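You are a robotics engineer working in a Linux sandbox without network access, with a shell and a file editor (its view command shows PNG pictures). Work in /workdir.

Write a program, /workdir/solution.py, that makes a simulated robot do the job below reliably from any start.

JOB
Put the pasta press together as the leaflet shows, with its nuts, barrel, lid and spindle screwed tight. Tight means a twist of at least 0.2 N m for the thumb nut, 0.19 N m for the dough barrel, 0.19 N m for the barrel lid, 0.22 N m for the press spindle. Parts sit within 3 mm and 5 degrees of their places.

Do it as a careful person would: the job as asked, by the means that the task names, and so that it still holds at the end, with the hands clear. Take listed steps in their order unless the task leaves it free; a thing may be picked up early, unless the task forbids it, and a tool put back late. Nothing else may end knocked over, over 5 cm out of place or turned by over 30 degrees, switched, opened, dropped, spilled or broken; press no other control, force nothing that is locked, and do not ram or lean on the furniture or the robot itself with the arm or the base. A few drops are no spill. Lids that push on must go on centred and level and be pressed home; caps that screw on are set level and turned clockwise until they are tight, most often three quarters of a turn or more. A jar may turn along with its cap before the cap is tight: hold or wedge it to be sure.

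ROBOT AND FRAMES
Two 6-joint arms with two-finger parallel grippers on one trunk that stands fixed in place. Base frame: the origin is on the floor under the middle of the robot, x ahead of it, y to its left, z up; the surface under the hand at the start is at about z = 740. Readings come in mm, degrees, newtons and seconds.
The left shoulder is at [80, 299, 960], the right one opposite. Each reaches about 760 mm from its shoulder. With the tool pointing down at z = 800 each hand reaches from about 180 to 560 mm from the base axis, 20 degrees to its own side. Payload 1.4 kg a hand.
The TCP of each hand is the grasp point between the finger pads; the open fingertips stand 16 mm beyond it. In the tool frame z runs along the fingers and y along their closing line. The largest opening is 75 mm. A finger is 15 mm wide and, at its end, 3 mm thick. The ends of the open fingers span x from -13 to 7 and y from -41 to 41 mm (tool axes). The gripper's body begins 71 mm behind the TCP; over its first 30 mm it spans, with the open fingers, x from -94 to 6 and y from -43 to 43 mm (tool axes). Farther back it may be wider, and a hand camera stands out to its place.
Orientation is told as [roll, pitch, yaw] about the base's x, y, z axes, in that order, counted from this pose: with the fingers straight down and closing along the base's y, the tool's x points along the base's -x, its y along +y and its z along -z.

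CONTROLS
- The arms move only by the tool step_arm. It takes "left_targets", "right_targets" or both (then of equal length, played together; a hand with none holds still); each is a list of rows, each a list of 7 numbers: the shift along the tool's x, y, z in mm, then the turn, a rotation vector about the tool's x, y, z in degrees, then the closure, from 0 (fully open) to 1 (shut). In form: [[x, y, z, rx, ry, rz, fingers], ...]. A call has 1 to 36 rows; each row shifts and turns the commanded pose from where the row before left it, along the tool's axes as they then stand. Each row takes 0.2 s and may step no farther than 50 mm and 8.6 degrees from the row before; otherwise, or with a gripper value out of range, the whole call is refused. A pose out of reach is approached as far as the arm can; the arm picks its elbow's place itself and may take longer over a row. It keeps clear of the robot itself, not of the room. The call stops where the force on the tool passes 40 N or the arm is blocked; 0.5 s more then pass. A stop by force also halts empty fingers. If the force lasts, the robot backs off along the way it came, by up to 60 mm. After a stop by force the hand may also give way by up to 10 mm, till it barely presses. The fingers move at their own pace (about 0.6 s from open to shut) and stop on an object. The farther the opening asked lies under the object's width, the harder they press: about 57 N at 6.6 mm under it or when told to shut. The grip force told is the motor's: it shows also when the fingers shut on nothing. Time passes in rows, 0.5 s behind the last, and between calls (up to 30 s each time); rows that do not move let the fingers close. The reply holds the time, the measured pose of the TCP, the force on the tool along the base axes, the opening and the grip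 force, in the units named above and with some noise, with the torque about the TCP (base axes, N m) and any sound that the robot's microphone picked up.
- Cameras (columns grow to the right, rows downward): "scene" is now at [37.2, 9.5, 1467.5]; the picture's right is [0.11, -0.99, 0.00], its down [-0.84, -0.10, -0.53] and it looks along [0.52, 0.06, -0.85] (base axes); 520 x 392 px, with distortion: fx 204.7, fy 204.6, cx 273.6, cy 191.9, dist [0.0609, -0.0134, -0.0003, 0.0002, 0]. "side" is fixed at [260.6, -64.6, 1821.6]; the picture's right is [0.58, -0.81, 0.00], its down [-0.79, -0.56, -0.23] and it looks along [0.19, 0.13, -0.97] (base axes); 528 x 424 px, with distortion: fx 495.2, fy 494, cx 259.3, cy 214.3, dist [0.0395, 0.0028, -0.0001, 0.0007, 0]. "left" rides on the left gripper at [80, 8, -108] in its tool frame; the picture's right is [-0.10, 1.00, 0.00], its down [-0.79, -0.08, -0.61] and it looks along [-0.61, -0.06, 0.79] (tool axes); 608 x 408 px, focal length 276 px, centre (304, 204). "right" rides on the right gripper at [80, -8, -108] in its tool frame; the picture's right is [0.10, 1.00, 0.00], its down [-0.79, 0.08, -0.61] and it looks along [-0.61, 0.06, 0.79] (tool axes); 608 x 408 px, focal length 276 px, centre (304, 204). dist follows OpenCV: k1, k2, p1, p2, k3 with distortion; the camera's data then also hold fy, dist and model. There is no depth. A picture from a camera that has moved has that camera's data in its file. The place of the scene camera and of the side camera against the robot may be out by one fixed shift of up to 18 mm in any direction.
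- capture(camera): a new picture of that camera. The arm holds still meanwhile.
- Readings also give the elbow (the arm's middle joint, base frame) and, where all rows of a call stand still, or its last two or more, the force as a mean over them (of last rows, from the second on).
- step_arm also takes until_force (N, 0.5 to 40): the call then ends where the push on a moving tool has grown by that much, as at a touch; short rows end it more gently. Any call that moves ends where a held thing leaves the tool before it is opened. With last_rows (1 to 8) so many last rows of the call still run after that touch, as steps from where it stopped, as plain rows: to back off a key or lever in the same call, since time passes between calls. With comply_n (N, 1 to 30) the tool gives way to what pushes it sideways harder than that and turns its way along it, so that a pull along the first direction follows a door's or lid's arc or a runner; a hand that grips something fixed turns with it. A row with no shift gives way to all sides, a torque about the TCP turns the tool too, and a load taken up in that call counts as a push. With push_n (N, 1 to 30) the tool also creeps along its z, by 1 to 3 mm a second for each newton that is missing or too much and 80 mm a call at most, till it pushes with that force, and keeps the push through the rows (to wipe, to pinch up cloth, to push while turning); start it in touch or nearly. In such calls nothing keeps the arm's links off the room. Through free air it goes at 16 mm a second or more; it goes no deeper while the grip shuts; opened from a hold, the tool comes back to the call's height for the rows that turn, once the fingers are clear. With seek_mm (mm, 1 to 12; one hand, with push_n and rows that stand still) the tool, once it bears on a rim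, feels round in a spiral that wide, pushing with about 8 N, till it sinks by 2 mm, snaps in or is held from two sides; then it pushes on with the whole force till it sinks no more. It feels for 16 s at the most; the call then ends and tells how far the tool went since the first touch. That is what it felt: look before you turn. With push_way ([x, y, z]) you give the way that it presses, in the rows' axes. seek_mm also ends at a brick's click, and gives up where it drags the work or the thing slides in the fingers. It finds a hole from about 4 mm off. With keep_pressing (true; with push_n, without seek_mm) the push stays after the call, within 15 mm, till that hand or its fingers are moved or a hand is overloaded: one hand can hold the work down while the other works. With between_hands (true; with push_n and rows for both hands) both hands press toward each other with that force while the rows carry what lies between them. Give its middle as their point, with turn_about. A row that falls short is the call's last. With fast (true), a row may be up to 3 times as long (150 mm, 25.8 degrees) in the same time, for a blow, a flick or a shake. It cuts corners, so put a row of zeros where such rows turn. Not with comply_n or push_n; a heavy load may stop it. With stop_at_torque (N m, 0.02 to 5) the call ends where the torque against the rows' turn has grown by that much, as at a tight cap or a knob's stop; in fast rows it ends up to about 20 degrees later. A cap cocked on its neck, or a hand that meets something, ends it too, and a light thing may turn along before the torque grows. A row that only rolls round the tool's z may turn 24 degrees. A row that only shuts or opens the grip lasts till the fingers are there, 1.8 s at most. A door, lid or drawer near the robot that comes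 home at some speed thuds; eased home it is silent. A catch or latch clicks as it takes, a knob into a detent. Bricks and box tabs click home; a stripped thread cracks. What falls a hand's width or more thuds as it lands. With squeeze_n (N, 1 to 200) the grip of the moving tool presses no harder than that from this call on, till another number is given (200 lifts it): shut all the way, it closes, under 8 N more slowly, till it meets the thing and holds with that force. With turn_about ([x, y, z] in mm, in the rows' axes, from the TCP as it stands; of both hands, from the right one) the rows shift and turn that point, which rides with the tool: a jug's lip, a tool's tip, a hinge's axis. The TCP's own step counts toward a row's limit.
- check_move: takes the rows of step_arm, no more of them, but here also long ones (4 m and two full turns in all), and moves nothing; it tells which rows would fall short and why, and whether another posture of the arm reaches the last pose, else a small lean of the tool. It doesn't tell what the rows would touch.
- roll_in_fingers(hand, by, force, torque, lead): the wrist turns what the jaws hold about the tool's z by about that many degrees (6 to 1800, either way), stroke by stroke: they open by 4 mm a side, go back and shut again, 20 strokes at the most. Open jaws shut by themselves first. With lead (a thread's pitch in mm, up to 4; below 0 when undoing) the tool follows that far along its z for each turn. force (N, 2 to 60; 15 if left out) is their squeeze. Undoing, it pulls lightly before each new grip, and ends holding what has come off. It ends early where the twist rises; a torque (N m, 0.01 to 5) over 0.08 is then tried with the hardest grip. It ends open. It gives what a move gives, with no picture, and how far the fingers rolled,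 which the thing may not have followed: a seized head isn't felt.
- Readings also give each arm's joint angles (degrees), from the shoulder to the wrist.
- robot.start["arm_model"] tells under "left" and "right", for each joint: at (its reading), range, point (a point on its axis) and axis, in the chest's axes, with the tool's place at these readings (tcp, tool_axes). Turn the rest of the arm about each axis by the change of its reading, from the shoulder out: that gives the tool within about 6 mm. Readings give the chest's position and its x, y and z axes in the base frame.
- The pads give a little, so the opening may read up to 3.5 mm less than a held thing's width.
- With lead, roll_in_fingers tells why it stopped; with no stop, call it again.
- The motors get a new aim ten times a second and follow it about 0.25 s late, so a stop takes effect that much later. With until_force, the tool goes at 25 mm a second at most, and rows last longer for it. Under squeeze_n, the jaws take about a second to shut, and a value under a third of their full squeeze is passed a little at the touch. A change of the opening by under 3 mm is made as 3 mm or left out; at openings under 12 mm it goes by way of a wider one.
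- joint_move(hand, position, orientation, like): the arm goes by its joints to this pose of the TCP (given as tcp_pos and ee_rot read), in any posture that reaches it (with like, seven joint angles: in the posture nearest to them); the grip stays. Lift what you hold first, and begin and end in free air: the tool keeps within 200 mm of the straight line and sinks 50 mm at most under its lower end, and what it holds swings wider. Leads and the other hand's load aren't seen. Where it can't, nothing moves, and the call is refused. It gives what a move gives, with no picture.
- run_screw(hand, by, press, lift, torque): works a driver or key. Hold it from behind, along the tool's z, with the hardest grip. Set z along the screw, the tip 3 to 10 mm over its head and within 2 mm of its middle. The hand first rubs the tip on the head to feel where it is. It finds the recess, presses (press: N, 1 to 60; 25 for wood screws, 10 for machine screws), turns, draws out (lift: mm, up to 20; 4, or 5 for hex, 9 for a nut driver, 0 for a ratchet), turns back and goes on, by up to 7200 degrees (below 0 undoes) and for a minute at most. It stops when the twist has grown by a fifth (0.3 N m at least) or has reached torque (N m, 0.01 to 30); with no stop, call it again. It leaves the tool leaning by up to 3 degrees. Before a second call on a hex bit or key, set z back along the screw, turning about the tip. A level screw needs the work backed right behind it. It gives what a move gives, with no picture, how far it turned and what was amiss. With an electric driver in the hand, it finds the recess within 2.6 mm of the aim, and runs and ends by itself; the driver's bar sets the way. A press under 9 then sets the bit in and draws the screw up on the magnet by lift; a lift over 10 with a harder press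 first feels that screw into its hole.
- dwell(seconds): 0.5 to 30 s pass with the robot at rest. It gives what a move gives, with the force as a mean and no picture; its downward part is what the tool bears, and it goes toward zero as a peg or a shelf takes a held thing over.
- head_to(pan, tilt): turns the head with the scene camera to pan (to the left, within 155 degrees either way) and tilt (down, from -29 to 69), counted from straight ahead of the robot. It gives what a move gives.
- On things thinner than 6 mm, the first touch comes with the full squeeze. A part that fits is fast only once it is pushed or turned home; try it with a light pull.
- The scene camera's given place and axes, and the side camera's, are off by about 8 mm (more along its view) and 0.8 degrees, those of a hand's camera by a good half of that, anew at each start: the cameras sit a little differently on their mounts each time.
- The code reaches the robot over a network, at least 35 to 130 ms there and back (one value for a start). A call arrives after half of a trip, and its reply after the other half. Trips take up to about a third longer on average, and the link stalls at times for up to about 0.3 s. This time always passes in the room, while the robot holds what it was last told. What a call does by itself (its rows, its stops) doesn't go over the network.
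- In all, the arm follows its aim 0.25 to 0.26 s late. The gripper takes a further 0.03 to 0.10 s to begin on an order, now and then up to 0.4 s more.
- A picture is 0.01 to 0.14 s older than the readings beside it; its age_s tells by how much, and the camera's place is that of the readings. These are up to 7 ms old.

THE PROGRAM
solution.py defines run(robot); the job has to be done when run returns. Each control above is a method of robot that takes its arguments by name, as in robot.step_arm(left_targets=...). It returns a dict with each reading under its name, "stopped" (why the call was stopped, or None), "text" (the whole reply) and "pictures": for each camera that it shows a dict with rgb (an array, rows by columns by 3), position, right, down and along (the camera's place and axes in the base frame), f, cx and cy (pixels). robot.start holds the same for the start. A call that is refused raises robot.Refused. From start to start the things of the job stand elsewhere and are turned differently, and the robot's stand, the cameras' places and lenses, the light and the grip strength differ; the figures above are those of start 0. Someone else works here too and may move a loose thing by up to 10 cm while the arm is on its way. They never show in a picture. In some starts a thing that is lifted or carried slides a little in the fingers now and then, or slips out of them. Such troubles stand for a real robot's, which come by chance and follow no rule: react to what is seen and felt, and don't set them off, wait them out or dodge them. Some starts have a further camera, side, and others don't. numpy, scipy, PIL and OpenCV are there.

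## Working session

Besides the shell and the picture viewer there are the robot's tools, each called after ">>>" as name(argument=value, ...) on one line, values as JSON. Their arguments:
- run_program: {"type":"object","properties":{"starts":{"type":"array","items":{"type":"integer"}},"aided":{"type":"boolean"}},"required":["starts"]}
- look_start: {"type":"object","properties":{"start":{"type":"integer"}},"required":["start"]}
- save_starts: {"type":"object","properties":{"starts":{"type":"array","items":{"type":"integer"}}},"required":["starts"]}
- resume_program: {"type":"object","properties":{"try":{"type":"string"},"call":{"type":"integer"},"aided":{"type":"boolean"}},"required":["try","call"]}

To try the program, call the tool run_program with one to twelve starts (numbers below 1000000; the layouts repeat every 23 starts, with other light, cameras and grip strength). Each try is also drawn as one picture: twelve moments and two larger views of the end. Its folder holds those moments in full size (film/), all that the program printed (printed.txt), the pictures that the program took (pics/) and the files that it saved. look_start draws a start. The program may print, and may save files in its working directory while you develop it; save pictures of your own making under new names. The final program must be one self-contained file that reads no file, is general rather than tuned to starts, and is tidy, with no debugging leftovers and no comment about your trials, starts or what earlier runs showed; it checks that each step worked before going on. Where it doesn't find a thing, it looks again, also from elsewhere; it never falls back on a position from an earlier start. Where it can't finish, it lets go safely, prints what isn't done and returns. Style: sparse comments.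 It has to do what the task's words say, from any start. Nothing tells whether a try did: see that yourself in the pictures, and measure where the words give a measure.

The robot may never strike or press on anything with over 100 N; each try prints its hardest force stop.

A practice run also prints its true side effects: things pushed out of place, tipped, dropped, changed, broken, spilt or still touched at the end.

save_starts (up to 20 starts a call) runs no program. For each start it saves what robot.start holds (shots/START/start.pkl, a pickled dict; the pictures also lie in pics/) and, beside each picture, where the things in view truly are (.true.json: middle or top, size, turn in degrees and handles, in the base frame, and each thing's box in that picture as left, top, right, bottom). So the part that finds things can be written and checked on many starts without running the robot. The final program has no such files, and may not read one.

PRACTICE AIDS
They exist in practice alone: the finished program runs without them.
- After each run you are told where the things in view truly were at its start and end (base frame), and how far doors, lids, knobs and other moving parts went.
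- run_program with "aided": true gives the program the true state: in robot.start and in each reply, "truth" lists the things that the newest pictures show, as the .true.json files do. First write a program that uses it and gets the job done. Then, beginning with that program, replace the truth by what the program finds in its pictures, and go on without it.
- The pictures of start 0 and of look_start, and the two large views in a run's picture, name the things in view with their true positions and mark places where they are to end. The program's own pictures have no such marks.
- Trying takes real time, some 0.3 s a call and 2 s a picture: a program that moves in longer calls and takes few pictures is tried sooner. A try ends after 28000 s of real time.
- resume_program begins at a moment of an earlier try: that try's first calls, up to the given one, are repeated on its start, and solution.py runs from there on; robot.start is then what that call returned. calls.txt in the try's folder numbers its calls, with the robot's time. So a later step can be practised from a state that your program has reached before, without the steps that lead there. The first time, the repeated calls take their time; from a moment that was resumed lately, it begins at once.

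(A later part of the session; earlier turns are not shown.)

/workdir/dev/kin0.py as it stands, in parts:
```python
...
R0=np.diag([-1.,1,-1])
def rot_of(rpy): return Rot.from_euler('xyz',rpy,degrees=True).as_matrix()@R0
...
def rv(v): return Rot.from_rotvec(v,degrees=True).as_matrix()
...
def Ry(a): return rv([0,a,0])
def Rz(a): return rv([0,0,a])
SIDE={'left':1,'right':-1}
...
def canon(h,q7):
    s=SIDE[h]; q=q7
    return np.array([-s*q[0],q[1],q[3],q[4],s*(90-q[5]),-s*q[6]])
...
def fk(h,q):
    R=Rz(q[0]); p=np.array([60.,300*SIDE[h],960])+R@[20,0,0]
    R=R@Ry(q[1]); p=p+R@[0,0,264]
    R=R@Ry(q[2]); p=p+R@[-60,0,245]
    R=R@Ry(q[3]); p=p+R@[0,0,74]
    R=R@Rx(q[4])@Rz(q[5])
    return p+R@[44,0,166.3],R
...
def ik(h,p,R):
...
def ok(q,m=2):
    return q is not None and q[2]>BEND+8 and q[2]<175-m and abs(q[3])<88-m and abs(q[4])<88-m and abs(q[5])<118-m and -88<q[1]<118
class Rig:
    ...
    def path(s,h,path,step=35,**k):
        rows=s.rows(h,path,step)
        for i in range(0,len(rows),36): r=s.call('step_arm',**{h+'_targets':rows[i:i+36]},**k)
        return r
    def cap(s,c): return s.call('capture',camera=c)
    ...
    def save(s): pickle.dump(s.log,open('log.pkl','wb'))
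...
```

>>> run_program(starts=[0,5,14], aided=true)

```text
start 0: the program ran to its end; ended at 163 s after 121 calls; force stops 0; side effects: none; picture: runs/005_start0/film.png
truly, at the start (base frame, mm): pasta press base middle [519.0, 35.0, 787.0], turned 95.0 degrees; pasta dish middle [489.0, 215.0, 753.0], turned -42.0 degrees; three-armed plate middle [621.0, -182.0, 749.0], turned -90.0 degrees; wooden leg middle [403.0, -51.0, 770.0], turned -82.0 degrees; wooden leg middle [661.0, 99.0, 770.0], turned 109.0 degrees; wooden leg middle [477.0, -94.0, 770.0], turned -2.0 degrees; pasta die middle [377.0, 368.0, 749.0], turned 38.0 degrees; dough piston middle [640.0, 167.0, 761.0], turned -167.0 degrees; dough barrel middle [324.0, 207.0, 778.0], turned -172.0 degrees; barrel lid middle [516.0, 426.0, 751.0], turned -76.0 degrees; press spindle middle [410.0, -117.0, 767.0], turned -87.0 degrees; thumb nut middle [321.0, -63.0, 747.0], turned 126.0 degrees; thumb nut middle [273.0, -3.0, 747.0], turned -128.0 degrees; thumb nut middle [414.0, -239.0, 747.0], turned -38.0 degrees; spindle holder middle [525.0, -315.0, 755.0], turned -90.0 degrees; small reamer cone middle [565.0, -495.0, 760.0], turned -90.0 degrees
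truly, at the end (base frame, mm): pasta press base middle [519.0, 35.0, 787.0], turned 95.0 degrees; pasta dish middle [489.0, 215.0, 753.0], turned -42.0 degrees; three-armed plate middle [621.0, -182.0, 749.0], turned -90.0 degrees; wooden leg middle [403.0, -51.0, 770.0], turned -82.0 degrees; wooden leg middle [661.0, 99.0, 770.0], turned 109.0 degrees; wooden leg middle [477.0, -94.0, 770.0], turned -2.0 degrees; pasta die middle [377.0, 368.0, 749.0], turned 38.0 degrees; dough piston middle [640.0, 167.0, 761.0], turned -167.0 degrees; dough barrel middle [324.0, 207.0, 778.0], turned -172.0 degrees; barrel lid middle [516.0, 426.0, 751.0], turned -76.0 degrees; press spindle middle [410.0, -117.0, 767.0], turned -87.0 degrees; thumb nut middle [321.0, -63.0, 747.0], turned 126.0 degrees; thumb nut middle [273.0, -3.0, 747.0], turned -128.0 degrees; thumb nut middle [414.0, -239.0, 747.0], turned -38.0 degrees; spindle holder middle [525.0, -315.0, 755.0], turned -90.0 degrees; small reamer cone middle [565.0, -495.0, 760.0], turned -90.0 degrees
54 -0.01 -1.84] F [-10.2, 0.7, -2.2] 
pose l t 82.9 dp [-2.8  5.  -9.2] dq [ 0.68  2.36 -1.76  1.99 -0.11  0.05] F [9.5, 0.9, 0.0] 
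pose l t 85.5 dp [12.4 -1.  -1.4] dq [ 0.17  1.5  -1.51 -1.29 -0.19  0.64] F [7.1, -1.1, 2.0] 
pose l t 89.3 dp [-1.8  1.3 -3.5] dq [-0.42  1.62 -1.31  1.63 -1.08  1.29] F [7.6, 0.4, 1.7] 
pose l t 91.9 dp [ 1.4 -0.8 -0.9] dq [ 0.74 -1.12  1.26 -1.67  1.16 -1.36] F [-7.9, 1.2, -3.4] 
pose l t 94.6 dp [-2.3 -6.1  7. ] dq [-0.71 -0.27 -1.14  1.93  0.96  1.8 ] F [2.5, 0.3, 2.3] 
pose l t 98.2 dp [-1.9 -2.6 -9.8] dq [ 0.29  1.2   1.27 -1.2   0.94 -1.76] F [-0.5, 0.5, -4.5] 
pose l t 102.0 dp [-4.1 -0.5 -4.4] dq [-0.74  0.76 -0.88  1.97 -1.11  2.03] F [6.1, -1.8, 3.6] 
pose l t 106.5 dp [-0.1 -3.2 -0.4] dq [ 0.34 -0.85  1.11 -1.5   1.17 -1.62] F [-4.4, 4.0, -4.4] 
pose l t 110.1 dp [ 3.  -1.8 -2.5] dq [-0.41 -0.02  0.53 -1.56  0.25  1.5 ] F [-1.0, -1.7, -1.6] 
pose l t 112.7 dp [-11.9   3.5   2.5] dq [ 0.58 -1.34  1.52  1.7   0.4  -1.85] F [-12.9, 1.9, -3.9] 
pose l t 115.3 dp [-4.7 -1.8 -5.7] dq [-0.02  1.53 -1.13  1.83  0.98 -1.49] F [7.5, -3.7, 2.5] 
pose r t 122.3 dp [-8.7 -3.4  3.4] dq [ 0.02 -0.69  0.41  1.66 -0.83  1.4 ] F [-5.6, -6.7, -1.8] 
pose r t 126.0 dp [-4.  -2.7  5.7] dq [ 0.05 -0.55 -0.5   1.27  0.63 -1.51] F [-13.4, -1.3, -4.4] 
pose r t 128.8 dp [ 7.2  6.8 -8.7] dq [-0.48  2.05 -0.96 -1.4  -0.8   0.92] F [7.2, 6.7, 1.1] 
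pose r t 130.4 dp [-3.   1.4 -3.9] dq [ 0.36  2.09 -1.46  1.82 -0.58 -1.18] F [7.4, 4.2, 1.7] 
pose r t 133.1 dp [-9.3  1.9 -3.6] dq [ 0.1  -0.01  0.51  1.7   0.09  0.9 ] F [-8.2, 0.2, -3.3] 
pose r t 135.7 dp [ 0.4 -0.5  1.6] dq [-0.12 -1.11  1.35 -1.47 -0.45 -1.75] F [-10.0, -4.3, -2.7] 
pose r t 138.3 dp [ -0.5  -1.3 -16.7] dq [-0.55  1.83  1.23 -1.18 -0.55  1.52] F [0.1, -0.5, -3.6] 
pose r t 140.9 dp [ -4.6   3.7 -10.3] dq [ 0.21  2.09 -1.78  2.48 -0.67  2.6 ] F [9.4, 1.3, 2.5] 
pose r t 143.6 dp [ 6.7 -2.   2.7] dq [-0.4  -1.05  0.88 -1.54  0.42 -2.65] F [-9.2, -8.0, -3.6] 
pose r t 146.2 dp [ -5.8   2.9 -13.2] dq [ 0.27  2.46 -1.94  2.52 -0.79  2.87] F [9.7, 3.9, 0.5] 
pose r t 149.9 dp [ 1.9 -4.3 -6.5] dq [-0.38  1.57 -1.1   1.51  0.3  -1.54] F [6.7, 2.3, 2.9] 
pose r t 153.6 dp [ 1.3 -4.5  0.9] dq [-0.57 -1.22  1.37 -1.41  0.62  1.49] F [-5.1, -5.3, -2.1] 
pose r t 158.2 dp [-2.8  0.4 -3.8] dq [ 0.57  1.07 -1.04  2.04  0.92 -1.51] F [6.2, -0.4, 2.5] 
pose r t 160.8 dp [ 3.2 -4.2  1.3] dq [-0.25 -0.81  0.69 -1.38  0.87 -2.11] F [-6.1, -1.9, -3.6] 
wall 1798060090.17319 1798060272.1920586

start 5: the program ran to its end; ended at 172 s after 121 calls; force stops 0; side effects: none; picture: runs/005_start5/film.png
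truly, at the start (base frame, mm): pasta press base middle [520.0, -18.0, 787.0], turned -89.0 degrees; pasta dish middle [522.0, 347.0, 753.0], turned 10.0 degrees; three-armed plate middle [646.0, -216.0, 749.0], turned -86.0 degrees; wooden leg middle [345.0, -135.0, 770.0], turned -58.0 degrees; wooden leg middle [495.0, -211.0, 770.0], turned -118.0 degrees; wooden leg middle [537.0, -143.0, 770.0], turned -24.0 degrees; pasta die middle [408.0, 126.0, 749.0], turned 35.0 degrees; dough piston middle [658.0, 56.0, 761.0], turned 170.0 degrees; dough barrel middle [528.0, 226.0, 778.0], turned -5.0 degrees; barrel lid middle [661.0, 302.0, 751.0], turned 166.0 degrees; press spindle middle [388.0, -368.0, 767.0], turned 114.0 degrees; thumb nut middle [421.0, -464.0, 747.0], turned -34.0 degrees; thumb nut middle [380.0, -206.0, 747.0], turned -32.0 degrees; thumb nut middle [439.0, -169.0, 747.0], turned 22.0 degrees; spindle holder middle [525.0, -365.0, 755.0], turned -90.0 degrees; small reamer cone middle [565.0, -545.0, 760.0], turned -90.0 degrees
truly, at the end (base frame, mm): pasta press base middle [520.0, -18.0, 787.0], turned -89.0 degrees; pasta dish middle [522.0, 347.0, 753.0], turned 10.0 degrees; three-armed plate middle [646.0, -216.0, 749.0], turned -86.0 degrees; wooden leg middle [345.0, -135.0, 770.0], turned -58.0 degrees; wooden leg middle [495.0, -211.0, 770.0], turned -118.0 degrees; wooden leg middle [537.0, -143.0, 770.0], turned -24.0 degrees; pasta die middle [408.0, 126.0, 749.0], turned 35.0 degrees; dough piston middle [658.0, 56.0, 761.0], turned 170.0 degrees; dough barrel middle [528.0, 226.0, 778.0], turned -5.0 degrees; barrel lid middle [661.0, 302.0, 751.0], turned 166.0 degrees; press spindle middle [388.0, -368.0, 767.0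], turned 114.0 degrees; thumb nut middle [421.0, -464.0, 747.0], turned -34.0 degrees; thumb nut middle [380.0, -206.0, 747.0], turned -32.0 degrees; thumb nut middle [439.0, -169.0, 747.0], turned 22.0 degrees; spindle holder middle [525.0, -365.0, 755.0], turned -90.0 degrees; small reamer cone middle [565.0, -545.0, 760.0], turned -90.0 degrees
-2.07] F [-11.5, 1.3, -2.2] 
pose l t 87.2 dp [ -3.3  -2.9 -10.8] dq [-0.29  2.23 -1.21  1.72 -0.17 -1.07] F [10.0, 0.9, 0.4] 
pose l t 90.0 dp [11.   1.3 -1.9] dq [ 0.66  1.11 -0.97 -1.44  0.03  1.12] F [6.1, 0.3, 2.8] 
pose l t 93.7 dp [-1.  -0.8 -3.7] dq [-0.76  1.64 -1.25  1.4  -0.91  1.35] F [6.4, -0.1, 2.4] 
pose l t 96.5 dp [ 1.1 -3.  -1.6] dq [ 0.38 -1.03  1.35 -1.66  1.26 -1.62] F [-6.7, 0.2, -2.7] 
pose l t 99.3 dp [-1.2 -5.   4.9] dq [-0.67 -0.26 -0.72  1.06  0.76  2.03] F [3.2, 0.0, 2.1] 
pose l t 103.0 dp [ -1.7  -2.  -10.1] dq [ 0.44  1.22  1.32 -1.27  0.94 -1.71] F [-0.9, 0.7, -4.1] 
pose l t 107.2 dp [ 0.4  0.8 -0.4] dq [-0.34  0.97 -1.3   1.31 -0.84  1.43] F [4.4, -1.0, 3.4] 
pose l t 111.8 dp [-1.7 -1.2 -1.2] dq [ 0.54 -0.97  1.33 -1.19  1.23 -1.25] F [-4.7, 4.0, -4.5] 
pose l t 115.6 dp [-1.5 -4.5 -2.2] dq [-0.9  -0.5   0.99 -1.08  0.54  1.5 ] F [-4.2, -1.0, -4.4] 
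pose l t 118.3 dp [-7.8  0.2  3.3] dq [ 0.29 -0.89  0.64  1.42  0.45 -2.21] F [-11.0, 2.7, -3.4] 
pose l t 121.1 dp [-3.  -3.7 -3.9] dq [-0.15  1.63 -1.61  1.77  0.89 -1.56] F [7.2, -4.2, 3.5] 
pose r t 128.7 dp [-7.5 -8.7  0.9] dq [-0.26 -1.2   1.66  0.94  0.08  0.73] F [-5.7, -4.8, -1.2] 
pose r t 132.5 dp [-5.6 -1.7  6. ] dq [ 0.28 -1.89  1.85 -0.17  0.97 -1.29] F [-14.2, -1.7, -5.6] 
pose r t 135.4 dp [ 5.8  6.  -7.4] dq [-0.14  1.88 -0.98 -1.   -0.2   1.05] F [5.9, 5.4, 1.6] 
pose r t 137.2 dp [-3.8 -0.2 -4.3] dq [ 0.41  1.82 -1.    1.68 -0.1  -0.92] F [7.2, 5.1, 1.8] 
pose r t 139.9 dp [-11.    1.6  -3.8] dq [ 0.16 -0.48  1.22  1.36  0.32  0.67] F [-7.4, 0.7, -2.9] 
pose r t 142.7 dp [ 1.2 -1.   1.9] dq [-0.05 -1.43  1.71 -1.92  0.   -1.69] F [-9.1, -4.2, -3.1] 
pose r t 145.6 dp [  0.4  -2.1 -17.1] dq [-0.46  2.06  0.98 -1.04 -0.13  0.81] F [1.1, -0.5, -4.2] 
pose r t 148.3 dp [ -5.3   4.5 -13.5] dq [ 0.3   1.92 -0.78  1.66 -0.73  2.39] F [9.5, 0.5, 2.3] 
pose r t 151.2 dp [ 4.  -0.1  3.8] dq [ 0.09 -1.11  0.73 -1.25  0.75 -1.66] F [-8.1, -7.8, -4.2] 
pose r t 153.9 dp [-10.4   2.7 -13.1] dq [ 0.5   1.48 -0.39  1.97 -0.59  2.84] F [8.1, 4.0, 1.1] 
pose r t 157.7 dp [ 1.7 -6.2 -6.2] dq [-0.39  1.3  -0.86  1.51  0.66 -2.1 ] F [7.0, 3.0, 2.9] 
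pose r t 161.5 dp [ 2.  -2.6 -0.4] dq [-0.31 -0.83  1.2  -1.66  0.76  1.65] F [-6.5, -5.8, -2.3] 
pose r t 166.2 dp [-2.3 -1.3 -2.3] dq [ 0.31  1.04 -1.28  2.1   0.88 -1.56] F [7.0, -1.2, 2.2] 
pose r t 169.0 dp [ 1.9 -3.  -0.5] dq [ 0.02 -1.06  1.4  -1.93  0.98 -1.67] F [-6.2, -2.3, -3.8] 
wall 1798060090.1529536 1798060284.5154305

start 14: the program ran to its end; ended at 162 s after 121 calls; force stops 0; side effects: none; picture: runs/005_start14/film.png
truly, at the start (base frame, mm): pasta press base middle [520.0, 70.0, 787.0], turned -90.0 degrees; pasta dish middle [347.0, 97.0, 753.0], turned 19.0 degrees; three-armed plate middle [634.0, -143.0, 749.0], turned -90.0 degrees; wooden leg middle [611.0, 231.0, 770.0], turned -70.0 degrees; wooden leg middle [516.0, -171.0, 770.0], turned -106.0 degrees; wooden leg middle [427.0, -259.0, 770.0], turned -135.0 degrees; pasta die middle [381.0, 415.0, 749.0], turned 53.0 degrees; dough piston middle [239.0, 199.0, 761.0], turned -24.0 degrees; dough barrel middle [664.0, 46.0, 778.0], turned 38.0 degrees; barrel lid middle [471.0, 426.0, 751.0], turned 5.0 degrees; press spindle middle [418.0, -81.0, 767.0], turned -23.0 degrees; thumb nut middle [262.0, -95.0, 747.0], turned -99.0 degrees; thumb nut middle [322.0, -2.0, 747.0], turned 10.0 degrees; thumb nut middle [515.0, -53.0, 747.0], turned -170.0 degrees; spindle holder middle [525.0, -265.0, 755.0], turned -90.0 degrees; small reamer cone middle [565.0, -445.0, 760.0], turned -90.0 degrees
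truly, at the end (base frame, mm): pasta press base middle [520.0, 70.0, 787.0], turned -90.0 degrees; pasta dish middle [347.0, 97.0, 753.0], turned 19.0 degrees; three-armed plate middle [634.0, -143.0, 749.0], turned -90.0 degrees; wooden leg middle [611.0, 231.0, 770.0], turned -70.0 degrees; wooden leg middle [516.0, -171.0, 770.0], turned -106.0 degrees; wooden leg middle [427.0, -259.0, 770.0], turned -135.0 degrees; pasta die middle [381.0, 415.0, 749.0], turned 53.0 degrees; dough piston middle [239.0, 199.0, 761.0], turned -24.0 degrees; dough barrel middle [664.0, 46.0, 778.0], turned 38.0 degrees; barrel lid middle [471.0, 426.0, 751.0], turned 5.0 degrees; press spindle middle [418.0, -81.0, 767.0], turned -23.0 degrees; thumb nut middle [262.0, -95.0, 747.0], turned -99.0 degrees; thumb nut middle [322.0, -2.0, 747.0], turned 10.0 degrees; thumb nut middle [515.0, -53.0, 747.0], turned -170.0 degrees; fine juice sieve middle [500.0, -585.0, 753.0], turned -90.0 degrees; small reamer cone middle [565.0, -445.0, 760.0], turned -90.0 degrees
 -0.4  -2.11] F [-11.3, 1.0, -2.0] 
pose l t 82.1 dp [ -5.3  -3.3 -11.1] dq [-0.33  2.08 -0.94  1.9  -0.24 -1.19] F [9.5, 1.2, 0.1] 
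pose l t 84.7 dp [11.9 -0.8 -3.5] dq [ 0.2   1.41 -0.94 -1.77 -0.08  0.97] F [7.5, -0.7, 1.6] 
pose l t 88.3 dp [-3.9 -0.9 -4.5] dq [-0.76  1.38 -0.89  1.73 -1.14  1.12] F [6.8, 0.5, 2.8] 
pose l t 90.9 dp [ 1.5 -2.9 -1.2] dq [ 0.36 -1.32  1.54 -1.95  1.14 -1.84] F [-7.5, 0.7, -3.2] 
pose l t 93.7 dp [-0.8 -4.9  7. ] dq [-0.62 -0.58 -0.87  1.3   0.77  1.58] F [1.5, -0.8, 2.8] 
pose l t 97.3 dp [ 1.1 -3.6 -9.3] dq [ 0.24  1.4   0.86 -1.48  0.93 -1.91] F [1.3, 0.6, -2.4] 
pose l t 101.1 dp [-4.2  0.5 -4.5] dq [-0.47  0.9  -1.05  2.23 -0.98  2.27] F [4.9, -1.0, 3.1] 
pose l t 105.5 dp [-1.  -3.6 -1.4] dq [ 0.24 -1.08  1.57 -1.83  1.19 -1.81] F [-6.0, 3.7, -4.4] 
pose l t 109.2 dp [-0.7 -4.  -1.8] dq [-0.67 -0.87  1.21 -1.46  0.67  1.34] F [-4.4, -1.2, -3.2] 
pose l t 111.8 dp [-12.4   0.9   3.5] dq [ 0.34 -1.97  2.45  1.    0.57 -1.89] F [-13.0, 1.3, -3.1] 
pose l t 114.4 dp [-4.7 -2.8 -5.3] dq [-0.13  1.84 -1.66  2.28  0.98 -1.58] F [7.7, -4.7, 2.7] 
pose r t 121.3 dp [-6.1 -7.3  2.5] dq [-0.29 -1.11  1.11  1.1   0.08  0.99] F [-5.4, -5.1, -1.1] 
pose r t 124.9 dp [-0.8 -0.8  7.2] dq [ 0.37 -1.76  1.55 -1.11  1.05 -1.28] F [-12.1, -1.2, -4.4] 
pose r t 127.7 dp [ 4.5  4.3 -6.6] dq [-0.29  1.67 -0.82 -0.66 -0.3   1.3 ] F [6.7, 5.0, 1.4] 
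pose r t 129.4 dp [-2.9  0.3 -3.7] dq [ 0.45  1.65 -0.98  1.43 -0.13 -1.38] F [6.1, 4.2, 0.9] 
pose r t 132.0 dp [-10.8   2.2  -5.8] dq [0.21 0.06 0.87 1.67 0.22 0.72] F [-5.0, 0.8, -2.4] 
pose r t 134.6 dp [ 1.3 -2.2  3.7] dq [-0.21 -1.58  1.53 -1.6  -0.   -1.75] F [-8.5, -4.2, -2.5] 
pose r t 137.2 dp [ -0.6  -1.1 -17.6] dq [-0.34  2.3   0.76 -0.76 -0.07  1.83] F [0.3, -0.4, -3.4] 
pose r t 139.8 dp [ -2.9   5.2 -14.4] dq [ 0.26  2.47 -1.45  1.7  -0.99  2.54] F [10.2, 0.7, 1.2] 
pose r t 142.4 dp [ 4.9 -1.2  4. ] dq [-0.16 -1.38  1.1  -1.54  0.42 -2.51] F [-8.2, -8.2, -3.0] 
pose r t 145.1 dp [ -8.3   4.7 -13.7] dq [ 0.46  2.09 -1.31  2.34 -1.12  2.86] F [9.4, 3.8, 0.4] 
pose r t 148.7 dp [ 3.3 -5.5 -6.1] dq [-0.62  1.75 -1.42  1.74  0.12 -2.28] F [7.0, 3.5, 2.7] 
pose r t 152.3 dp [ 1.8 -2.7  1.8] dq [-0.36 -0.82  0.65 -0.96  0.66  1.8 ] F [-5.2, -4.2, -3.0] 
pose r t 156.9 dp [-2.  -0.8 -2.7] dq [ 0.32  1.17 -1.35  2.14  0.66 -1.71] F [7.4, -0.1, 2.3] 
pose r t 159.5 dp [ 0.7 -7.3 -0.8] dq [-0.67 -1.57  2.02 -1.96  0.69 -2.19] F [-6.2, -2.9, -3.5] 
wall 1798060090.1241796 1798060273.7987359
```

```bash
cd /workdir; head -62 runs/005_start0/printed.txt; for s in 5 14; do sed -n 54,61p runs/005_start$s/printed.txt; done
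```

```text
first l t 1.4 dp [-7.4  7.6  1.7] dq [ 0.37 -0.77  0.92  1.18 -0.8   1.27] F [-7.4, 2.6, -2.5] 
still l t 2.2 dp [-6.5  6.9  2.3] dq [ 0.37 -0.78  0.76  1.14 -0.74  0.87] F [-8.1, 2.7, -2.3] 
still l t 2.9 dp [-6.4  6.8  2.4] dq [ 0.35 -0.85  0.82  1.06 -0.77  0.85] F [-7.6, 2.5, -1.3] 
still l t 3.7 dp [-6.3  6.7  2.4] dq [ 0.34 -0.82  0.78  1.07 -0.77  0.84] F [-8.0, 2.7, -1.4] 
dwell l t 9.2 dp [-5.5  6.2  2.8] dq [ 0.29 -0.73  0.53  1.13 -0.79  0.79] F [-7.1, 2.8, -1.9] 
ax0 1 l t 10.0 dp [-6.   5.5  2.5] dq [ 0.19 -0.9   0.84  0.87 -0.72  0.69] F [-8.9, 2.9, -1.8] 
ax0 1 l t 10.8 dp [-7.4  5.5  2.3] dq [ 0.12 -1.39  1.55  0.45 -0.77  0.62] F [-9.3, 2.8, -3.2] 
ax0 1 l t 11.5 dp [-4.6  3.8  3.4] dq [-0.03 -1.21  0.97  0.34 -0.8   0.47] F [-8.1, 2.7, -3.1] 
ax0 1 l t 12.3 dp [-3.8  3.1  2.7] dq [-0.07 -1.2   1.09 -0.   -0.75  0.33] F [-8.8, 2.1, -1.6] 
ax0 1 l t 13.1 dp [-5.   3.4  2.4] dq [-0.08 -1.57  1.69 -0.34 -0.78  0.32] F [-8.6, 2.2, -2.0] 
ax0 1 l t 13.8 dp [-3.4  2.4  3.5] dq [-0.15 -1.6   1.44 -0.47 -0.78  0.15] F [-9.7, 1.8, -3.1] 
ax0 1 l t 14.6 dp [-3.   1.5  2.6] dq [-0.27 -1.54  1.56 -0.74 -0.81  0.03] F [-9.6, 2.1, -2.4] 
ax0 1 l t 15.4 dp [-1.4  0.7  2. ] dq [-0.31 -1.44  1.51 -1.11 -0.78 -0.01] F [-9.0, 2.3, -2.8] 
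ax0 -1 l t 16.1 dp [1.6 0.6 2.1] dq [-0.23 -0.85  0.59 -0.87 -0.81  0.07] F [-2.8, 0.2, -1.2] 
ax0 -1 l t 16.9 dp [4.6 0.4 2.1] dq [-0.11 -0.19 -0.4  -0.56 -0.71  0.2 ] F [2.6, -0.9, 0.8] 
ax0 -1 l t 17.7 dp [7.4 0.1 2.1] dq [-0.04  0.44 -1.36 -0.24 -0.71  0.26] F [5.2, -1.5, 2.1] 
ax0 -1 l t 18.4 dp [ 6.1  1.1 -1.3] dq [ 0.01  1.13 -1.44  0.1  -0.78  0.41] F [6.8, -2.2, 1.7] 
ax0 -1 l t 19.2 dp [ 2.8  2.3 -5.9] dq [ 0.06  1.69 -1.    0.33 -0.77  0.46] F [9.7, -1.6, 1.2] 
ax0 -1 l t 20.0 dp [ 1.5  3.2 -6.9] dq [ 0.14  1.89 -0.95  0.59 -0.74  0.65] F [10.4, -1.6, 1.2] 
ax0 -1 l t 20.8 dp [-0.2  4.  -5.8] dq [ 0.17  1.64 -0.77  0.88 -0.78  0.68] F [10.6, -2.2, 0.9] 
ax0 -1 l t 21.5 dp [-0.8  5.1 -5.7] dq [ 0.34  1.63 -0.72  1.03 -0.74  0.84] F [10.1, -0.8, 1.6] 
ax1 1 l t 22.3 dp [-1.   2.9 -5.7] dq [ 0.02  1.71 -0.83  1.06 -0.74  0.42] F [9.6, -1.7, 1.4] 
ax1 1 l t 23.1 dp [-1.3  1.  -5.7] dq [-0.25  1.75 -0.88  1.08 -0.74 -0.05] F [9.3, -3.0, 1.9] 
ax1 1 l t 23.8 dp [-2.1 -1.1 -5.6] dq [-0.59  1.69 -0.81  1.06 -0.74 -0.39] F [8.0, -3.9, 1.6] 
ax1 1 l t 24.6 dp [-1.8 -1.  -5.5] dq [-0.53  1.82 -0.99  1.22 -0.72 -0.62] F [9.4, -4.2, 1.4] 
ax1 1 l t 25.5 dp [-1.4 -2.2 -5.3] dq [-0.69  1.95 -1.23  1.31 -0.73 -0.79] F [9.6, -4.0, 1.2] 
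ax1 1 l t 26.2 dp [-1.2 -2.  -6. ] dq [-0.66  1.91 -1.02  1.05 -0.77 -0.86] F [8.6, -3.6, 2.0] 
ax1 1 l t 27.0 dp [-0.9 -2.1 -5.6] dq [-0.68  1.86 -1.05  1.03 -0.81 -0.88] F [9.3, -3.4, 1.5] 
ax1 1 l t 27.8 dp [-1.4 -1.4 -5.2] dq [-0.6   1.69 -0.9   1.03 -0.82 -0.8 ] F [8.9, -3.5, 0.6] 
ax1 -1 l t 28.5 dp [-1.3  2.  -5. ] dq [-0.06  1.53 -0.72  0.99 -0.73 -0.15] F [9.8, -1.9, 1.3] 
ax1 -1 l t 29.3 dp [-1.8  3.3 -5. ] dq [ 0.1   1.36 -0.49  0.92 -0.73  0.2 ] F [7.1, -1.5, 0.1] 
ax1 -1 l t 30.1 dp [-2.   5.5 -5. ] dq [ 0.4   1.22 -0.28  0.86 -0.73  0.7 ] F [3.9, 1.4, 0.0] 
ax1 -1 l t 30.8 dp [-2.8  5.3 -4.9] dq [ 0.33  1.05 -0.07  0.82 -0.72  0.73] F [4.5, 0.0, -0.1] 
ax1 -1 l t 31.6 dp [-3.3  6.  -4.9] dq [ 0.43  0.9   0.15  0.76 -0.7   0.73] F [3.0, 1.0, -0.5] 
ax1 -1 l t 32.4 dp [-4.   6.1 -5. ] dq [ 0.41  0.75  0.39  0.68 -0.69  0.72] F [1.0, 1.3, -1.5] 
ax1 -1 l t 33.1 dp [-4.6  5.7 -4.9] dq [ 0.32  0.64  0.52  0.66 -0.67  0.72] F [-1.3, 1.5, -1.5] 
ax1 -1 l t 33.9 dp [-5.2  5.6 -4.9] dq [ 0.27  0.42  0.82  0.49 -0.68  0.67] F [-0.5, 2.6, -1.7] 
ax2 1 l t 34.8 dp [-5.3  5.6 -7.7] dq [ 0.29  0.59  1.24 -0.   -0.66  0.59] F [-1.9, 1.8, -4.1] 
ax2 1 l t 35.6 dp [-3.   4.9 -8.6] dq [ 0.26  0.64  1.26 -0.59 -0.69  0.56] F [-3.6, 2.1, -2.9] 
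ax2 1 l t 36.3 dp [ -1.9   4.5 -10.6] dq [ 0.21  0.77  1.5  -1.14 -0.74  0.61] F [-3.6, 1.8, -4.2] 
ax2 1 l t 37.1 dp [  0.8   3.6 -10.5] dq [ 0.21  0.77  1.36 -1.64 -0.7   0.61] F [-2.3, 2.2, -3.3] 
ax2 1 l t 37.9 dp [  0.9   3.6 -10.5] dq [ 0.22  0.86  1.25 -1.52 -0.67  0.62] F [-3.0, 2.8, -4.3] 
ax2 1 l t 38.6 dp [  0.7   3.6 -10.9] dq [ 0.18  0.92  1.27 -1.48 -0.74  0.58] F [-2.1, 1.7, -3.3] 
ax2 1 l t 39.4 dp [ -0.6   4.  -13.1] dq [ 0.19  1.05  1.66 -1.59 -0.74  0.59] F [-1.7, 1.0, -4.7] 
ax2 1 l t 40.2 dp [  0.5   3.9 -11.7] dq [ 0.24  1.02  1.35 -1.46 -0.69  0.64] F [-1.3, 1.7, -4.2] 
ax2 -1 l t 40.9 dp [ 0.2  3.9 -8.6] dq [ 0.24  0.99  0.7  -0.68 -0.67  0.64] F [1.2, 0.1, -2.5] 
ax2 -1 l t 41.7 dp [ 0.6  3.7 -5.7] dq [ 0.22  0.94  0.09 -0.12 -0.69  0.62] F [1.5, 0.6, -2.0] 
ax2 -1 l t 42.5 dp [ 0.8  3.6 -2.8] dq [ 0.2   0.83 -0.43  0.41 -0.72  0.6 ] F [5.0, -0.1, 0.2] 
ax2 -1 l t 43.2 dp [0.8 3.5 0.1] dq [ 0.18  0.76 -1.    1.05 -0.72  0.58] F [6.3, -0.9, 2.2] 
ax2 -1 l t 44.0 dp [0.9 3.3 2. ] dq [ 0.16  0.74 -1.41  1.48 -0.72  0.56] F [6.6, -0.7, 3.2] 
ax2 -1 l t 44.8 dp [-0.7  3.7  0.7] dq [ 0.16  0.5  -0.74  1.15 -0.69  0.56] F [6.1, -1.0, 3.2] 
ax2 -1 l t 45.5 dp [0.5 3.5 2.2] dq [ 0.2   0.51 -1.14  1.32 -0.65  0.6 ] F [5.4, -1.7, 2.5] 
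ax2 -1 l t 46.3 dp [-0.4  3.4  2. ] dq [ 0.15  0.32 -0.82  1.19 -0.65  0.55] F [5.7, -0.4, 2.7] 
jump l t 47.5 dp [-3.1  0.3 11.1] dq [-0.58 -1.29 -0.8   2.12 -0.67  1.41] F [0.2, -0.2, 2.9] 
dither l t 52.3 dp [-1.3 -0.5 -0.4] dq [-0.09  0.29 -0.24  0.48  0.08 -0.1 ] F [-0.8, -0.4, -0.1] 
jump l t 54.3 dp [ -0.3   1.1 -14. ] dq [ 0.42  1.78  0.89 -1.08  0.24 -1.24] F [-0.3, 0.5, -3.9] 
dither l t 59.1 dp [ 1.9 -2.7 -1.5] dq [-0.17  0.32 -0.2  -0.52  0.1  -0.33] F [4.5, -2.2, 1.7] 
jump l t 60.1 dp [5.4 2.  2.7] dq [ 0.51 -0.92  0.57 -1.41  0.17  2.07] F [-8.3, 6.4, -2.7] 
dither l t 64.8 dp [ 2.5 -0.8  2. ] dq [ 0.14  0.39 -1.12  0.5   0.15  0.19] F [4.0, -3.0, 1.8] 
jump l t 66.0 dp [-9.3 -0.  -5.5] dq [-0.38  2.05 -0.9   2.56  0.01 -1.8 ] F [7.2, -4.4, -0.7] 
dither l t 70.8 dp [ 0.  -1.6 -0.3] dq [-0.22  0.34 -0.39  0.24 -0.   -0.34] F [2.5, -1.1, 0.5] 
pose l t 73.8 dp [-1.7 -0.2 10.1] dq [ 0.01 -1.62 -0.35  1.07  0.08 -1.18] F [-0.4, 0.2, 3.0] 
jump l t 50.9 dp [0.6 1.3 8.9] dq [-0.28 -1.17 -0.57  1.02 -0.75  1.31] F [0.7, -0.3, 3.4] 
dither l t 55.7 dp [-1.1 -0.5 -1.8] dq [-0.09  0.44 -0.13  0.22  0.08 -0.09] F [1.9, 0.3, -0.3] 
jump l t 57.7 dp [ -0.7  -0.1 -13.1] dq [ 0.27  1.5   1.04 -1.25  0.25 -1.7 ] F [-0.5, 1.4, -4.8] 
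dither l t 62.6 dp [-0.8 -1.3 -2.1] dq [-0.22  0.42 -0.07  0.05  0.   -0.29] F [3.8, -2.4, 0.5] 
jump l t 63.6 dp [2.7 4.1 1.9] dq [ 0.54 -1.64  1.9  -1.91  0.1   2.2 ] F [-7.5, 6.1, -3.7] 
dither l t 68.4 dp [-2.6  1.  -4.8] dq [ 0.03  0.21  0.9  -0.32  0.18 -0.02] F [-0.3, 0.1, -1.2] 
jump l t 69.8 dp [-2.9 -3.2 -5.5] dq [-0.53  2.13 -1.38  1.45 -0.01 -1.45] F [9.0, -4.4, -0.7] 
dither l t 74.7 dp [-2.6  0.8 -2.3] dq [ 0.06 -0.02  0.66 -0.23  0.19 -0.06] F [-1.5, 0.8, -0.8] 
jump l t 46.9 dp [-3.6 -2.3 11.4] dq [-0.3  -1.08 -1.03  2.3   0.9   1.79] F [0.5, -0.7, 4.1] 
dither l t 51.6 dp [-0.3 -0.1 -1.4] dq [ 0.01  0.43 -0.23  0.2   0.11  0.1 ] F [1.9, 0.0, 0.4] 
jump l t 53.6 dp [ -1.3  -1.1 -16.2] dq [ 0.13  1.59  1.62 -1.92  0.35 -1.74] F [-0.2, 0.6, -4.0] 
dither l t 58.4 dp [-0.3 -0.5 -1.2] dq [ 0.02  0.42 -0.27  0.25  0.2  -0.15] F [1.5, -1.8, -0.5] 
jump l t 59.5 dp [3.8 1.5 4.7] dq [ 0.4  -1.15  0.49 -1.01  0.17  1.45] F [-9.1, 6.2, -2.9] 
dither l t 64.3 dp [-1.5 -1.1 -0.7] dq [-0.14  0.09  0.05  0.1   0.26  0.02] F [2.3, 0.1, 0.1] 
jump l t 65.4 dp [-9.   2.5 -7.3] dq [ 0.1   2.13 -0.58  2.24  0.1  -1.72] F [7.1, -3.9, -0.6] 
dither l t 70.2 dp [-0.9  1.  -0.2] dq [ 0.14 -0.13  0.26 -0.03  0.1   0.02] F [1.5, -0.1, 0.7] 
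```

```bash
cd /workdir; cat > dev/boxpose.py <<'E'
import sys; sys.path.insert(0,'/workdir/dev')
from kin0 import *
from scipy.optimize import least_squares
PROF={'pasta dish':[(50,26),(47,2)],'wooden leg':[(11,0),(11,60)],'thumb nut':[(13.3,0),(13.3,14)],'pasta die':[(22,0),(22,18)],
'dough piston':[(22,0),(22,20),(6,42)],'dough barrel':[(29,0),(29,65),(26,77)],'barrel lid':[(29,0),(29,17),(12,22)],'spindle holder':[(28,0),(28,30)]}
a=np.linspace(0,2*np.pi,48,endpoint=False)
def camR(p): return np.array([p['right'],p['down'],p['along']]).T
def boxpose(pic,things):
    items=[]
    for t in things:
        if t['name'] in PROF and 'box' in t and t['tilt']==0:
            c=t['centre']; P=np.concatenate([np.c_[c[0]+r*np.cos(a),c[1]+r*np.sin(a),np.full(48,t['foot_top_z'][0]+z)] for r,z in PROF[t['name']]])
            b=np.array(t['box'],float); w=np.array([b[0]>0,b[1]>0,b[2]<607,b[3]<407],float)
            items.append((P,b,w*w.all()))
    if sum(i[2].sum() for i in items)<12: return None
    C0,Rc=np.array(pic['position']),camR(pic)
    def res(x):
        R=rv(x[3:])@Rc; out=[]
        for P,b,w in items:
            X=(P-C0-x[:3])@R; u=X[:,:2]/X[:,2:]*pic['f']+[pic['cx'],pic['cy']]
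            out.append((np.r_[u.min(0),u.max(0)]-b)*w)
        return np.r_[np.concatenate(out),x[:3]/40,x[3:]/10]
    x=np.zeros(6)
    for sc in (10,3,1): r=least_squares(res,x,loss='cauchy',f_scale=sc); x=r.x
    f=res(x)[:-6]; f=f[f!=0]
    return x,np.median(abs(f)),len(f)//4,np.sqrt(np.diag(np.linalg.inv(r.jac.T@r.jac)))*0.5
if __name__=='__main__':
  for d in sys.argv[1:]:
    log=pickle.load(open(d+'/log.pkl','rb')); last=None
    for name,k,r in log:
        if 'left_tcp_pos' in r: last=r
        if name=='capture':
            h=k['camera']; tr=r['truth']
            if not hasattr(boxpose,'o'): print(type(tr), str(tr)[:700]); boxpose.o=1
            o=boxpose(r['pictures'][h],[dict(t,box=t['box'][h]) if isinstance(t.get('box'),dict) else t for t in tr])
            if o is None: continue
            print(h[0],np.round(canon(h,last[h+'_joint angles'])),'dC',o[0][:3].round(1),'rot',o[0][3:].round(1),round(o[1],2),o[2],o[3][[0,3,4]].round(1))
E
python3 dev/boxpose.py runs/005_start0
```

```text
<class 'list'> [{'name': 'pasta press base', 'centre': [519.0, 35.0, 787.0], 'size': [164.0, 164.0, 95.0], 'yaw': 95.0, 'tilt': 0, 'foot_top_z': [740.0, 835.0]}, {'name': 'pasta dish', 'centre': [489.0, 215.0, 753.0], 'size': [100.0, 100.0, 26.0], 'yaw': -42.0, 'tilt': 0, 'foot_top_z': [740.0, 766.0]}, {'name': 'three-armed plate', 'centre': [621.0, -182.0, 749.0], 'size': [139.0, 125.0, 18.0], 'yaw': -90.0, 'tilt': 0, 'foot_top_z': [740.0, 758.0]}, {'name': 'wooden leg', 'centre': [403.0, -51.0, 770.0], 'size': [22.0, 21.0, 60.0], 'yaw': -82.0, 'tilt': 0, 'foot_top_z': [740.0, 800.0]}, {'name': 'wooden leg', 'centre': [661.0, 99.0, 770.0], 'size': [22.0, 21.0, 60.0], 'yaw': 109.0, 'tilt': 0, 'foot_top_z':
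```

```bash
cd /workdir; python3 - <<'E'
import sys; sys.path.insert(0,'dev')
from boxpose import *
import json
log=pickle.load(open('runs/005_start0/log.pkl','rb'))
c=[r for n,k,r in log if n=='capture'][0]
print(c.keys(),c['pictures']['left'].keys(),c['taken'], set(k for t in c['truth'] for k in t))
print([ (n,'truth' in r) for n,k,r in log[:4]])
for s in range(24):
    st=pickle.load(open(f'shots/{s}/start.pkl','rb'))
    for h in SIDE:
        o=boxpose(st['pictures'][h],json.load(open(f'shots/{s}/pics/000_{h}.true.json'))['things'])
        if o is None or o[2]<4: continue
        print(s,h[0],np.round(canon(h,st[h+'_joint angles'])),'dC',o[0][:3].round(1),'rot',o[0][3:].round(1),round(o[1],2),o[2],o[3][[0,3,4]].round(1))
E
```

```text
dict_keys(['stopped', 'text', 'taken', 'truth', 'pictures', 'wall']) dict_keys(['position', 'right', 'down', 'along', 'f', 'cx', 'cy', 'age_s', 'rgb'])  {'centre', 'yaw', 'size', 'name', 'foot_top_z', 'tilt'}
[('start', True), ('step_arm', True), ('step_arm', True), ('step_arm', True)]
0 l [-2.  5. 98. 77. -1. -2.] dC [-4.8 -0.1 -6.3] rot [-0.8 -2.3 -2. ] 0.38 9 [0.9 0.1 0.2]
0 r [-18.   7.  96.  78.   0. -18.] dC [-1.   6.1 -4.9] rot [-2.1 -3.3 -2.6] 0.25 5 [1.9 0.2 0.3]
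1 r [ 0.  6. 96. 77.  0. -1.] dC [0.4 3.7 2.2] rot [ 0.2 -1.7 -0.6] 0.31 8 [2.  0.1 0.3]
2 l [-44.  15.  85.  79.   1. -43.] dC [-13.1  -8.3  -0.3] rot [-2.2 -3.8  2.9] 0.31 11 [1.2 0.1 0.2]
2 r [-46.   4.  98.  77.   0. -45.] dC [-4.1 -0.7 -3.1] rot [ 0.8 -1.4 -1.7] 0.28 6 [1.6 0.5 0.3]
3 l [-44.  17.  83.  80.  -0. -43.] dC [ 9.4  3.6 -2.9] rot [ 4.5  1.1 -2.3] 0.52 8 [2.5 0.2 0.4]
3 r [-41.   6.  97.  77.   0. -40.] dC [-12.5  -4.7   1.5] rot [-0.2 -2.8  1. ] 0.47 9 [3.  0.1 0.4]
4 l [26.  6. 97. 78. -1. 26.] dC [-1.1  2.3 -5.9] rot [ 0.2 -1.  -3. ] 0.31 4 [2.7 0.3 0.4]
4 r [23.  3. 91. 85. -1. 22.] dC [ 8.  -5.6 12.7] rot [-1.1  4.1 -0.8] 0.32 10 [1.5 0.1 0.2]
5 l [-30.  14.  87.  79.  -1. -30.] dC [ 4.3 12.5  5.9] rot [ 1.   1.7 -2. ] 0.4 10 [1.5 0.1 0.2]
5 r [-32.   5.  98.  77.   1. -32.] dC [-4.  -0.  -3.8] rot [-1.8 -1.2 -2.9] 0.23 8 [1.9 0.2 0.2]
6 r [28. 10. 91. 78.  0. 27.] dC [-10.7   8.2 -10.8] rot [-0.3 -4.7  1.4] 0.45 10 [1.8 0.1 0.3]
7 l [-26.   7.  96.  77.   1. -25.] dC [-0.8 -6.8  1.2] rot [ 2.6 -2.7  1.6] 0.42 6 [1.8 0.2 0.3]
7 r [-26.   6.  97.  78.  -0. -24.] dC [10.   6.2  2. ] rot [0.9 1.1 0.6] 0.35 4 [2.1 0.4 0.3]
8 l [-29.  12.  89.  78.   0. -28.] dC [-2.5 -3.8 -5.4] rot [ 1.  -2.   1.6] 0.39 11 [0.9 0.1 0.1]
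8 r [-32.   6.  97.  78.   1. -31.] dC [ -2.    4.6 -13.6] rot [ 1.1 -0.6 -0.8] 0.29 5 [2.7 0.2 0.5]
9 l [-38.   5.  89.  85.   1. -38.] dC [ 8.5 10.3  0.1] rot [ 0.7  1.9 -2.7] 0.33 9 [2.5 0.1 0.4]
9 r [-27.   6.  97.  78.   1. -26.] dC [-13.7  11.4   2.5] rot [ 1.6 -1.6 -4.1] 0.45 4 [6.2 0.6 1.1]
10 l [38.  5. 98. 77. -1. 37.] dC [-8.7  3.8  0.9] rot [-0.4 -0.9 -3.2] 0.2 6 [2.6 0.2 0.3]
10 r [-28.   6.  97.  78.   1. -27.] dC [-4.1  0.3 -0.4] rot [-0.7 -1.4 -0.5] 0.35 6 [2.5 0.2 0.3]
11 l [-27.   8.  94.  77.   1. -26.] dC [-6.2 -4.3  3.1] rot [-1.1  0.7  5.2] 0.33 9 [1.4 0.2 0.2]
11 r [-33.   5.  93.  82.   1. -32.] dC [11.2 10.3  3.7] rot [-0.3  2.8  0.3] 0.5 8 [1.9 0.2 0.2]
12 l [31.  5. 97. 78. -1. 30.] dC [-7.9  6.3 -7.1] rot [ 1.1 -3.1 -0.4] 0.39 5 [3.9 0.3 0.7]
12 r [-35.   5.  93.  82.   1. -34.] dC [ -3.9   2.9 -13.1] rot [-0.8 -1.   6. ] 0.22 8 [2.5 0.2 0.3]
13 l [-12.   8.  94.  77.  -1. -12.] dC [-5.   5.5 -4.7] rot [ 0.9 -2.4 -2.4] 0.37 8 [1.4 0.1 0.2]
13 r [-23.   7.  96.  79.   1. -23.] dC [ 7.9 -2.6 13.8] rot [2.  1.9 2.4] 0.32 5 [2.6 0.3 0.4]
14 l [ -7.   1. 101.  76.   1.  -7.] dC [11.5 -0.2  0.9] rot [0.9 3.9 1.4] 0.37 8 [1.3 0.1 0.2]
14 r [-13.   8.  96.  78.   1. -12.] dC [-3.2 -2.7 -6.2] rot [-2.3 -0.4  2.4] 0.37 5 [2.9 0.3 0.3]
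15 l [-32.  16.  84.  79.   0. -31.] dC [ 4.9  1.3 -4.5] rot [ 0.8  0.3 -3.5] 0.41 11 [1.3 0.1 0.2]
15 r [29. 12. 90. 78. -1. 28.] dC [-1.7  2.3 -4.5] rot [-0.9 -2.  -0.5] 0.39 8 [1.2 0.1 0.2]
16 l [-43.  14.  86.  78.   1. -42.] dC [ 1.7 -1.6 -4.6] rot [ 0.1 -0.   0.8] 0.29 11 [1.1 0.1 0.2]
16 r [-44.   4. 100.  77.   0. -43.] dC [-6.5 -7.8 -5.5] rot [-0.  -3.3  1.2] 0.4 8 [1.5 0.1 0.2]
17 l [-31.  16.  85.  80.   0. -30.] dC [-10.5  -4.9  -8.3] rot [-2.5 -5.4 -4.5] 0.28 9 [1.3 0.1 0.2]
17 r [-36.   5.  92.  83.   0. -35.] dC [18.3  7.4 -3.5] rot [1.6 2.7 0.1] 0.29 5 [2.7 0.4 0.4]
18 l [-31.  16.  84.  79.   1. -30.] dC [-7.4 -0.9  4.4] rot [-1.4 -2.   0.9] 0.29 9 [1.2 0.1 0.2]
18 r [29. 12. 88. 78.  0. 28.] dC [2.8 0.  5.2] rot [-4.4  1.1 -0.1] 0.31 9 [1.4 0.1 0.2]
19 r [12.  8. 89. 82. -1. 12.] dC [-4.2  5.3  0.3] rot [-0.1 -0.4 -4.2] 0.34 9 [1.4 0.1 0.2]
20 l [-27.   9.  85.  86.   1. -26.] dC [ 5.5 -0.3  4.6] rot [1.2 1.5 0.3] 0.5 8 [1.6 0.2 0.2]
20 r [-32.   5.  98.  77.   1. -31.] dC [ 2.6 -0.6 -2.9] rot [-0.7 -0.3 -0.6] 0.39 6 [2.2 0.2 0.3]
21 l [-29.  13.  88.  78.   1. -29.] dC [ 9.5 -0.2 -0.2] rot [ 0.8  0.8 -0.5] 0.54 11 [1.4 0.1 0.2]
21 r [-35.   6.  98.  78.   1. -35.] dC [1.  6.8 6.3] rot [ 1.5  1.7 -4.5] 0.47 6 [2.1 0.2 0.2]
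22 l [-33.  18.  81.  80.   1. -32.] dC [-7.8 -5.4  5.8] rot [0.7 2.1 2.7] 0.47 9 [1.7 0.2 0.3]
22 r [29. 12. 88. 78.  0. 29.] dC [-7.8  2.7  2.6] rot [ 0.1 -1.4 -1.4] 0.35 11 [1.  0.1 0.2]
23 l [-12.   8.  86.  85.  -1. -12.] dC [-5.5 -2.7  1. ] rot [-0.7 -1.6 -2.6] 0.34 12 [1.  0.1 0.1]
23 r [-18.   7.  96.  79.   0. -18.] dC [-3.2 -1.   1. ] rot [-1.9 -2.9 -3. ] 0.34 6 [1.9 0.2 0.2]
```

```bash
cd /workdir; cat > dev/exp/e3.py <<'E'
def dith(g,h,p,R):
    q=ik(h,p,R); path=[fk(h,q+2.6*(1-i/6)*(-1)**i*np.array([.4,1,-1,1,.6,1])) for i in range(6)]+[(p,R)]
    g.path(h,path,step=50)
def travel(g,h,p,R,zs=900):
    p0,Ra=g.cmd[h]
    def up(p,R):
        for dz in np.arange(max(0,zs-p[2]),-1,-10):
            for back in (0,20,40,60,80):
                az=np.arctan2(p[1]-300*SIDE[h],p[0]-60)
                c=p+[-back*np.cos(az),-back*np.sin(az),dz]
                if ok(ik(h,c,R)): return c
        return p
    a=up(p0,Ra); b=up(p,R); qa=ik(h,a,Ra); qb=ik(h,b,R)
    g.path(h,[(a,Ra)]+[fk(h,qa+(qb-qa)*t) for t in np.linspace(0,1,5)[1:]]+[(p,R)])
def run(robot):
    g=Rig(robot); T=robot.start['truth']
    seen=set()
    for h in SIDE:
        s=SIDE[h]
        for t in T:
            c=np.array(t['centre']); top=t['foot_top_z'][1]
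            if (c[1]>0)!=(s>0) or 'cone' in t['name']: continue
            if t['name'] in seen: continue
            az=np.degrees(np.arctan2(c[1]-s*300,c[0]-60))
            n=0
            for tilts in ((0,10,20),(38,45)):
              for tilt in tilts:
                R=Rz(az)@Ry(-tilt)@R0
                back=60 if 'base' in t['name'] else 25
                p=np.array([c[0],c[1],top])-R[:,2]*back
                if 'base' in t['name']: p=p-Rz(az)@[30,0,20]
                if tilt>30: p[2]=max(p[2],815)
                if ok(ik(h,p,R)):
                    travel(g,h,p,R); r=g.cap(h); r['of']=t['name']; n+=1; break
            if n==2: seen.add(t['name'])
        travel(g,h,np.array([300,s*450,980.]),rot_of([0,0,s*20]))
    g.save()
E
cat dev/kin0.py dev/exp/e3.py > solution.py
```

```text
(no output)
```

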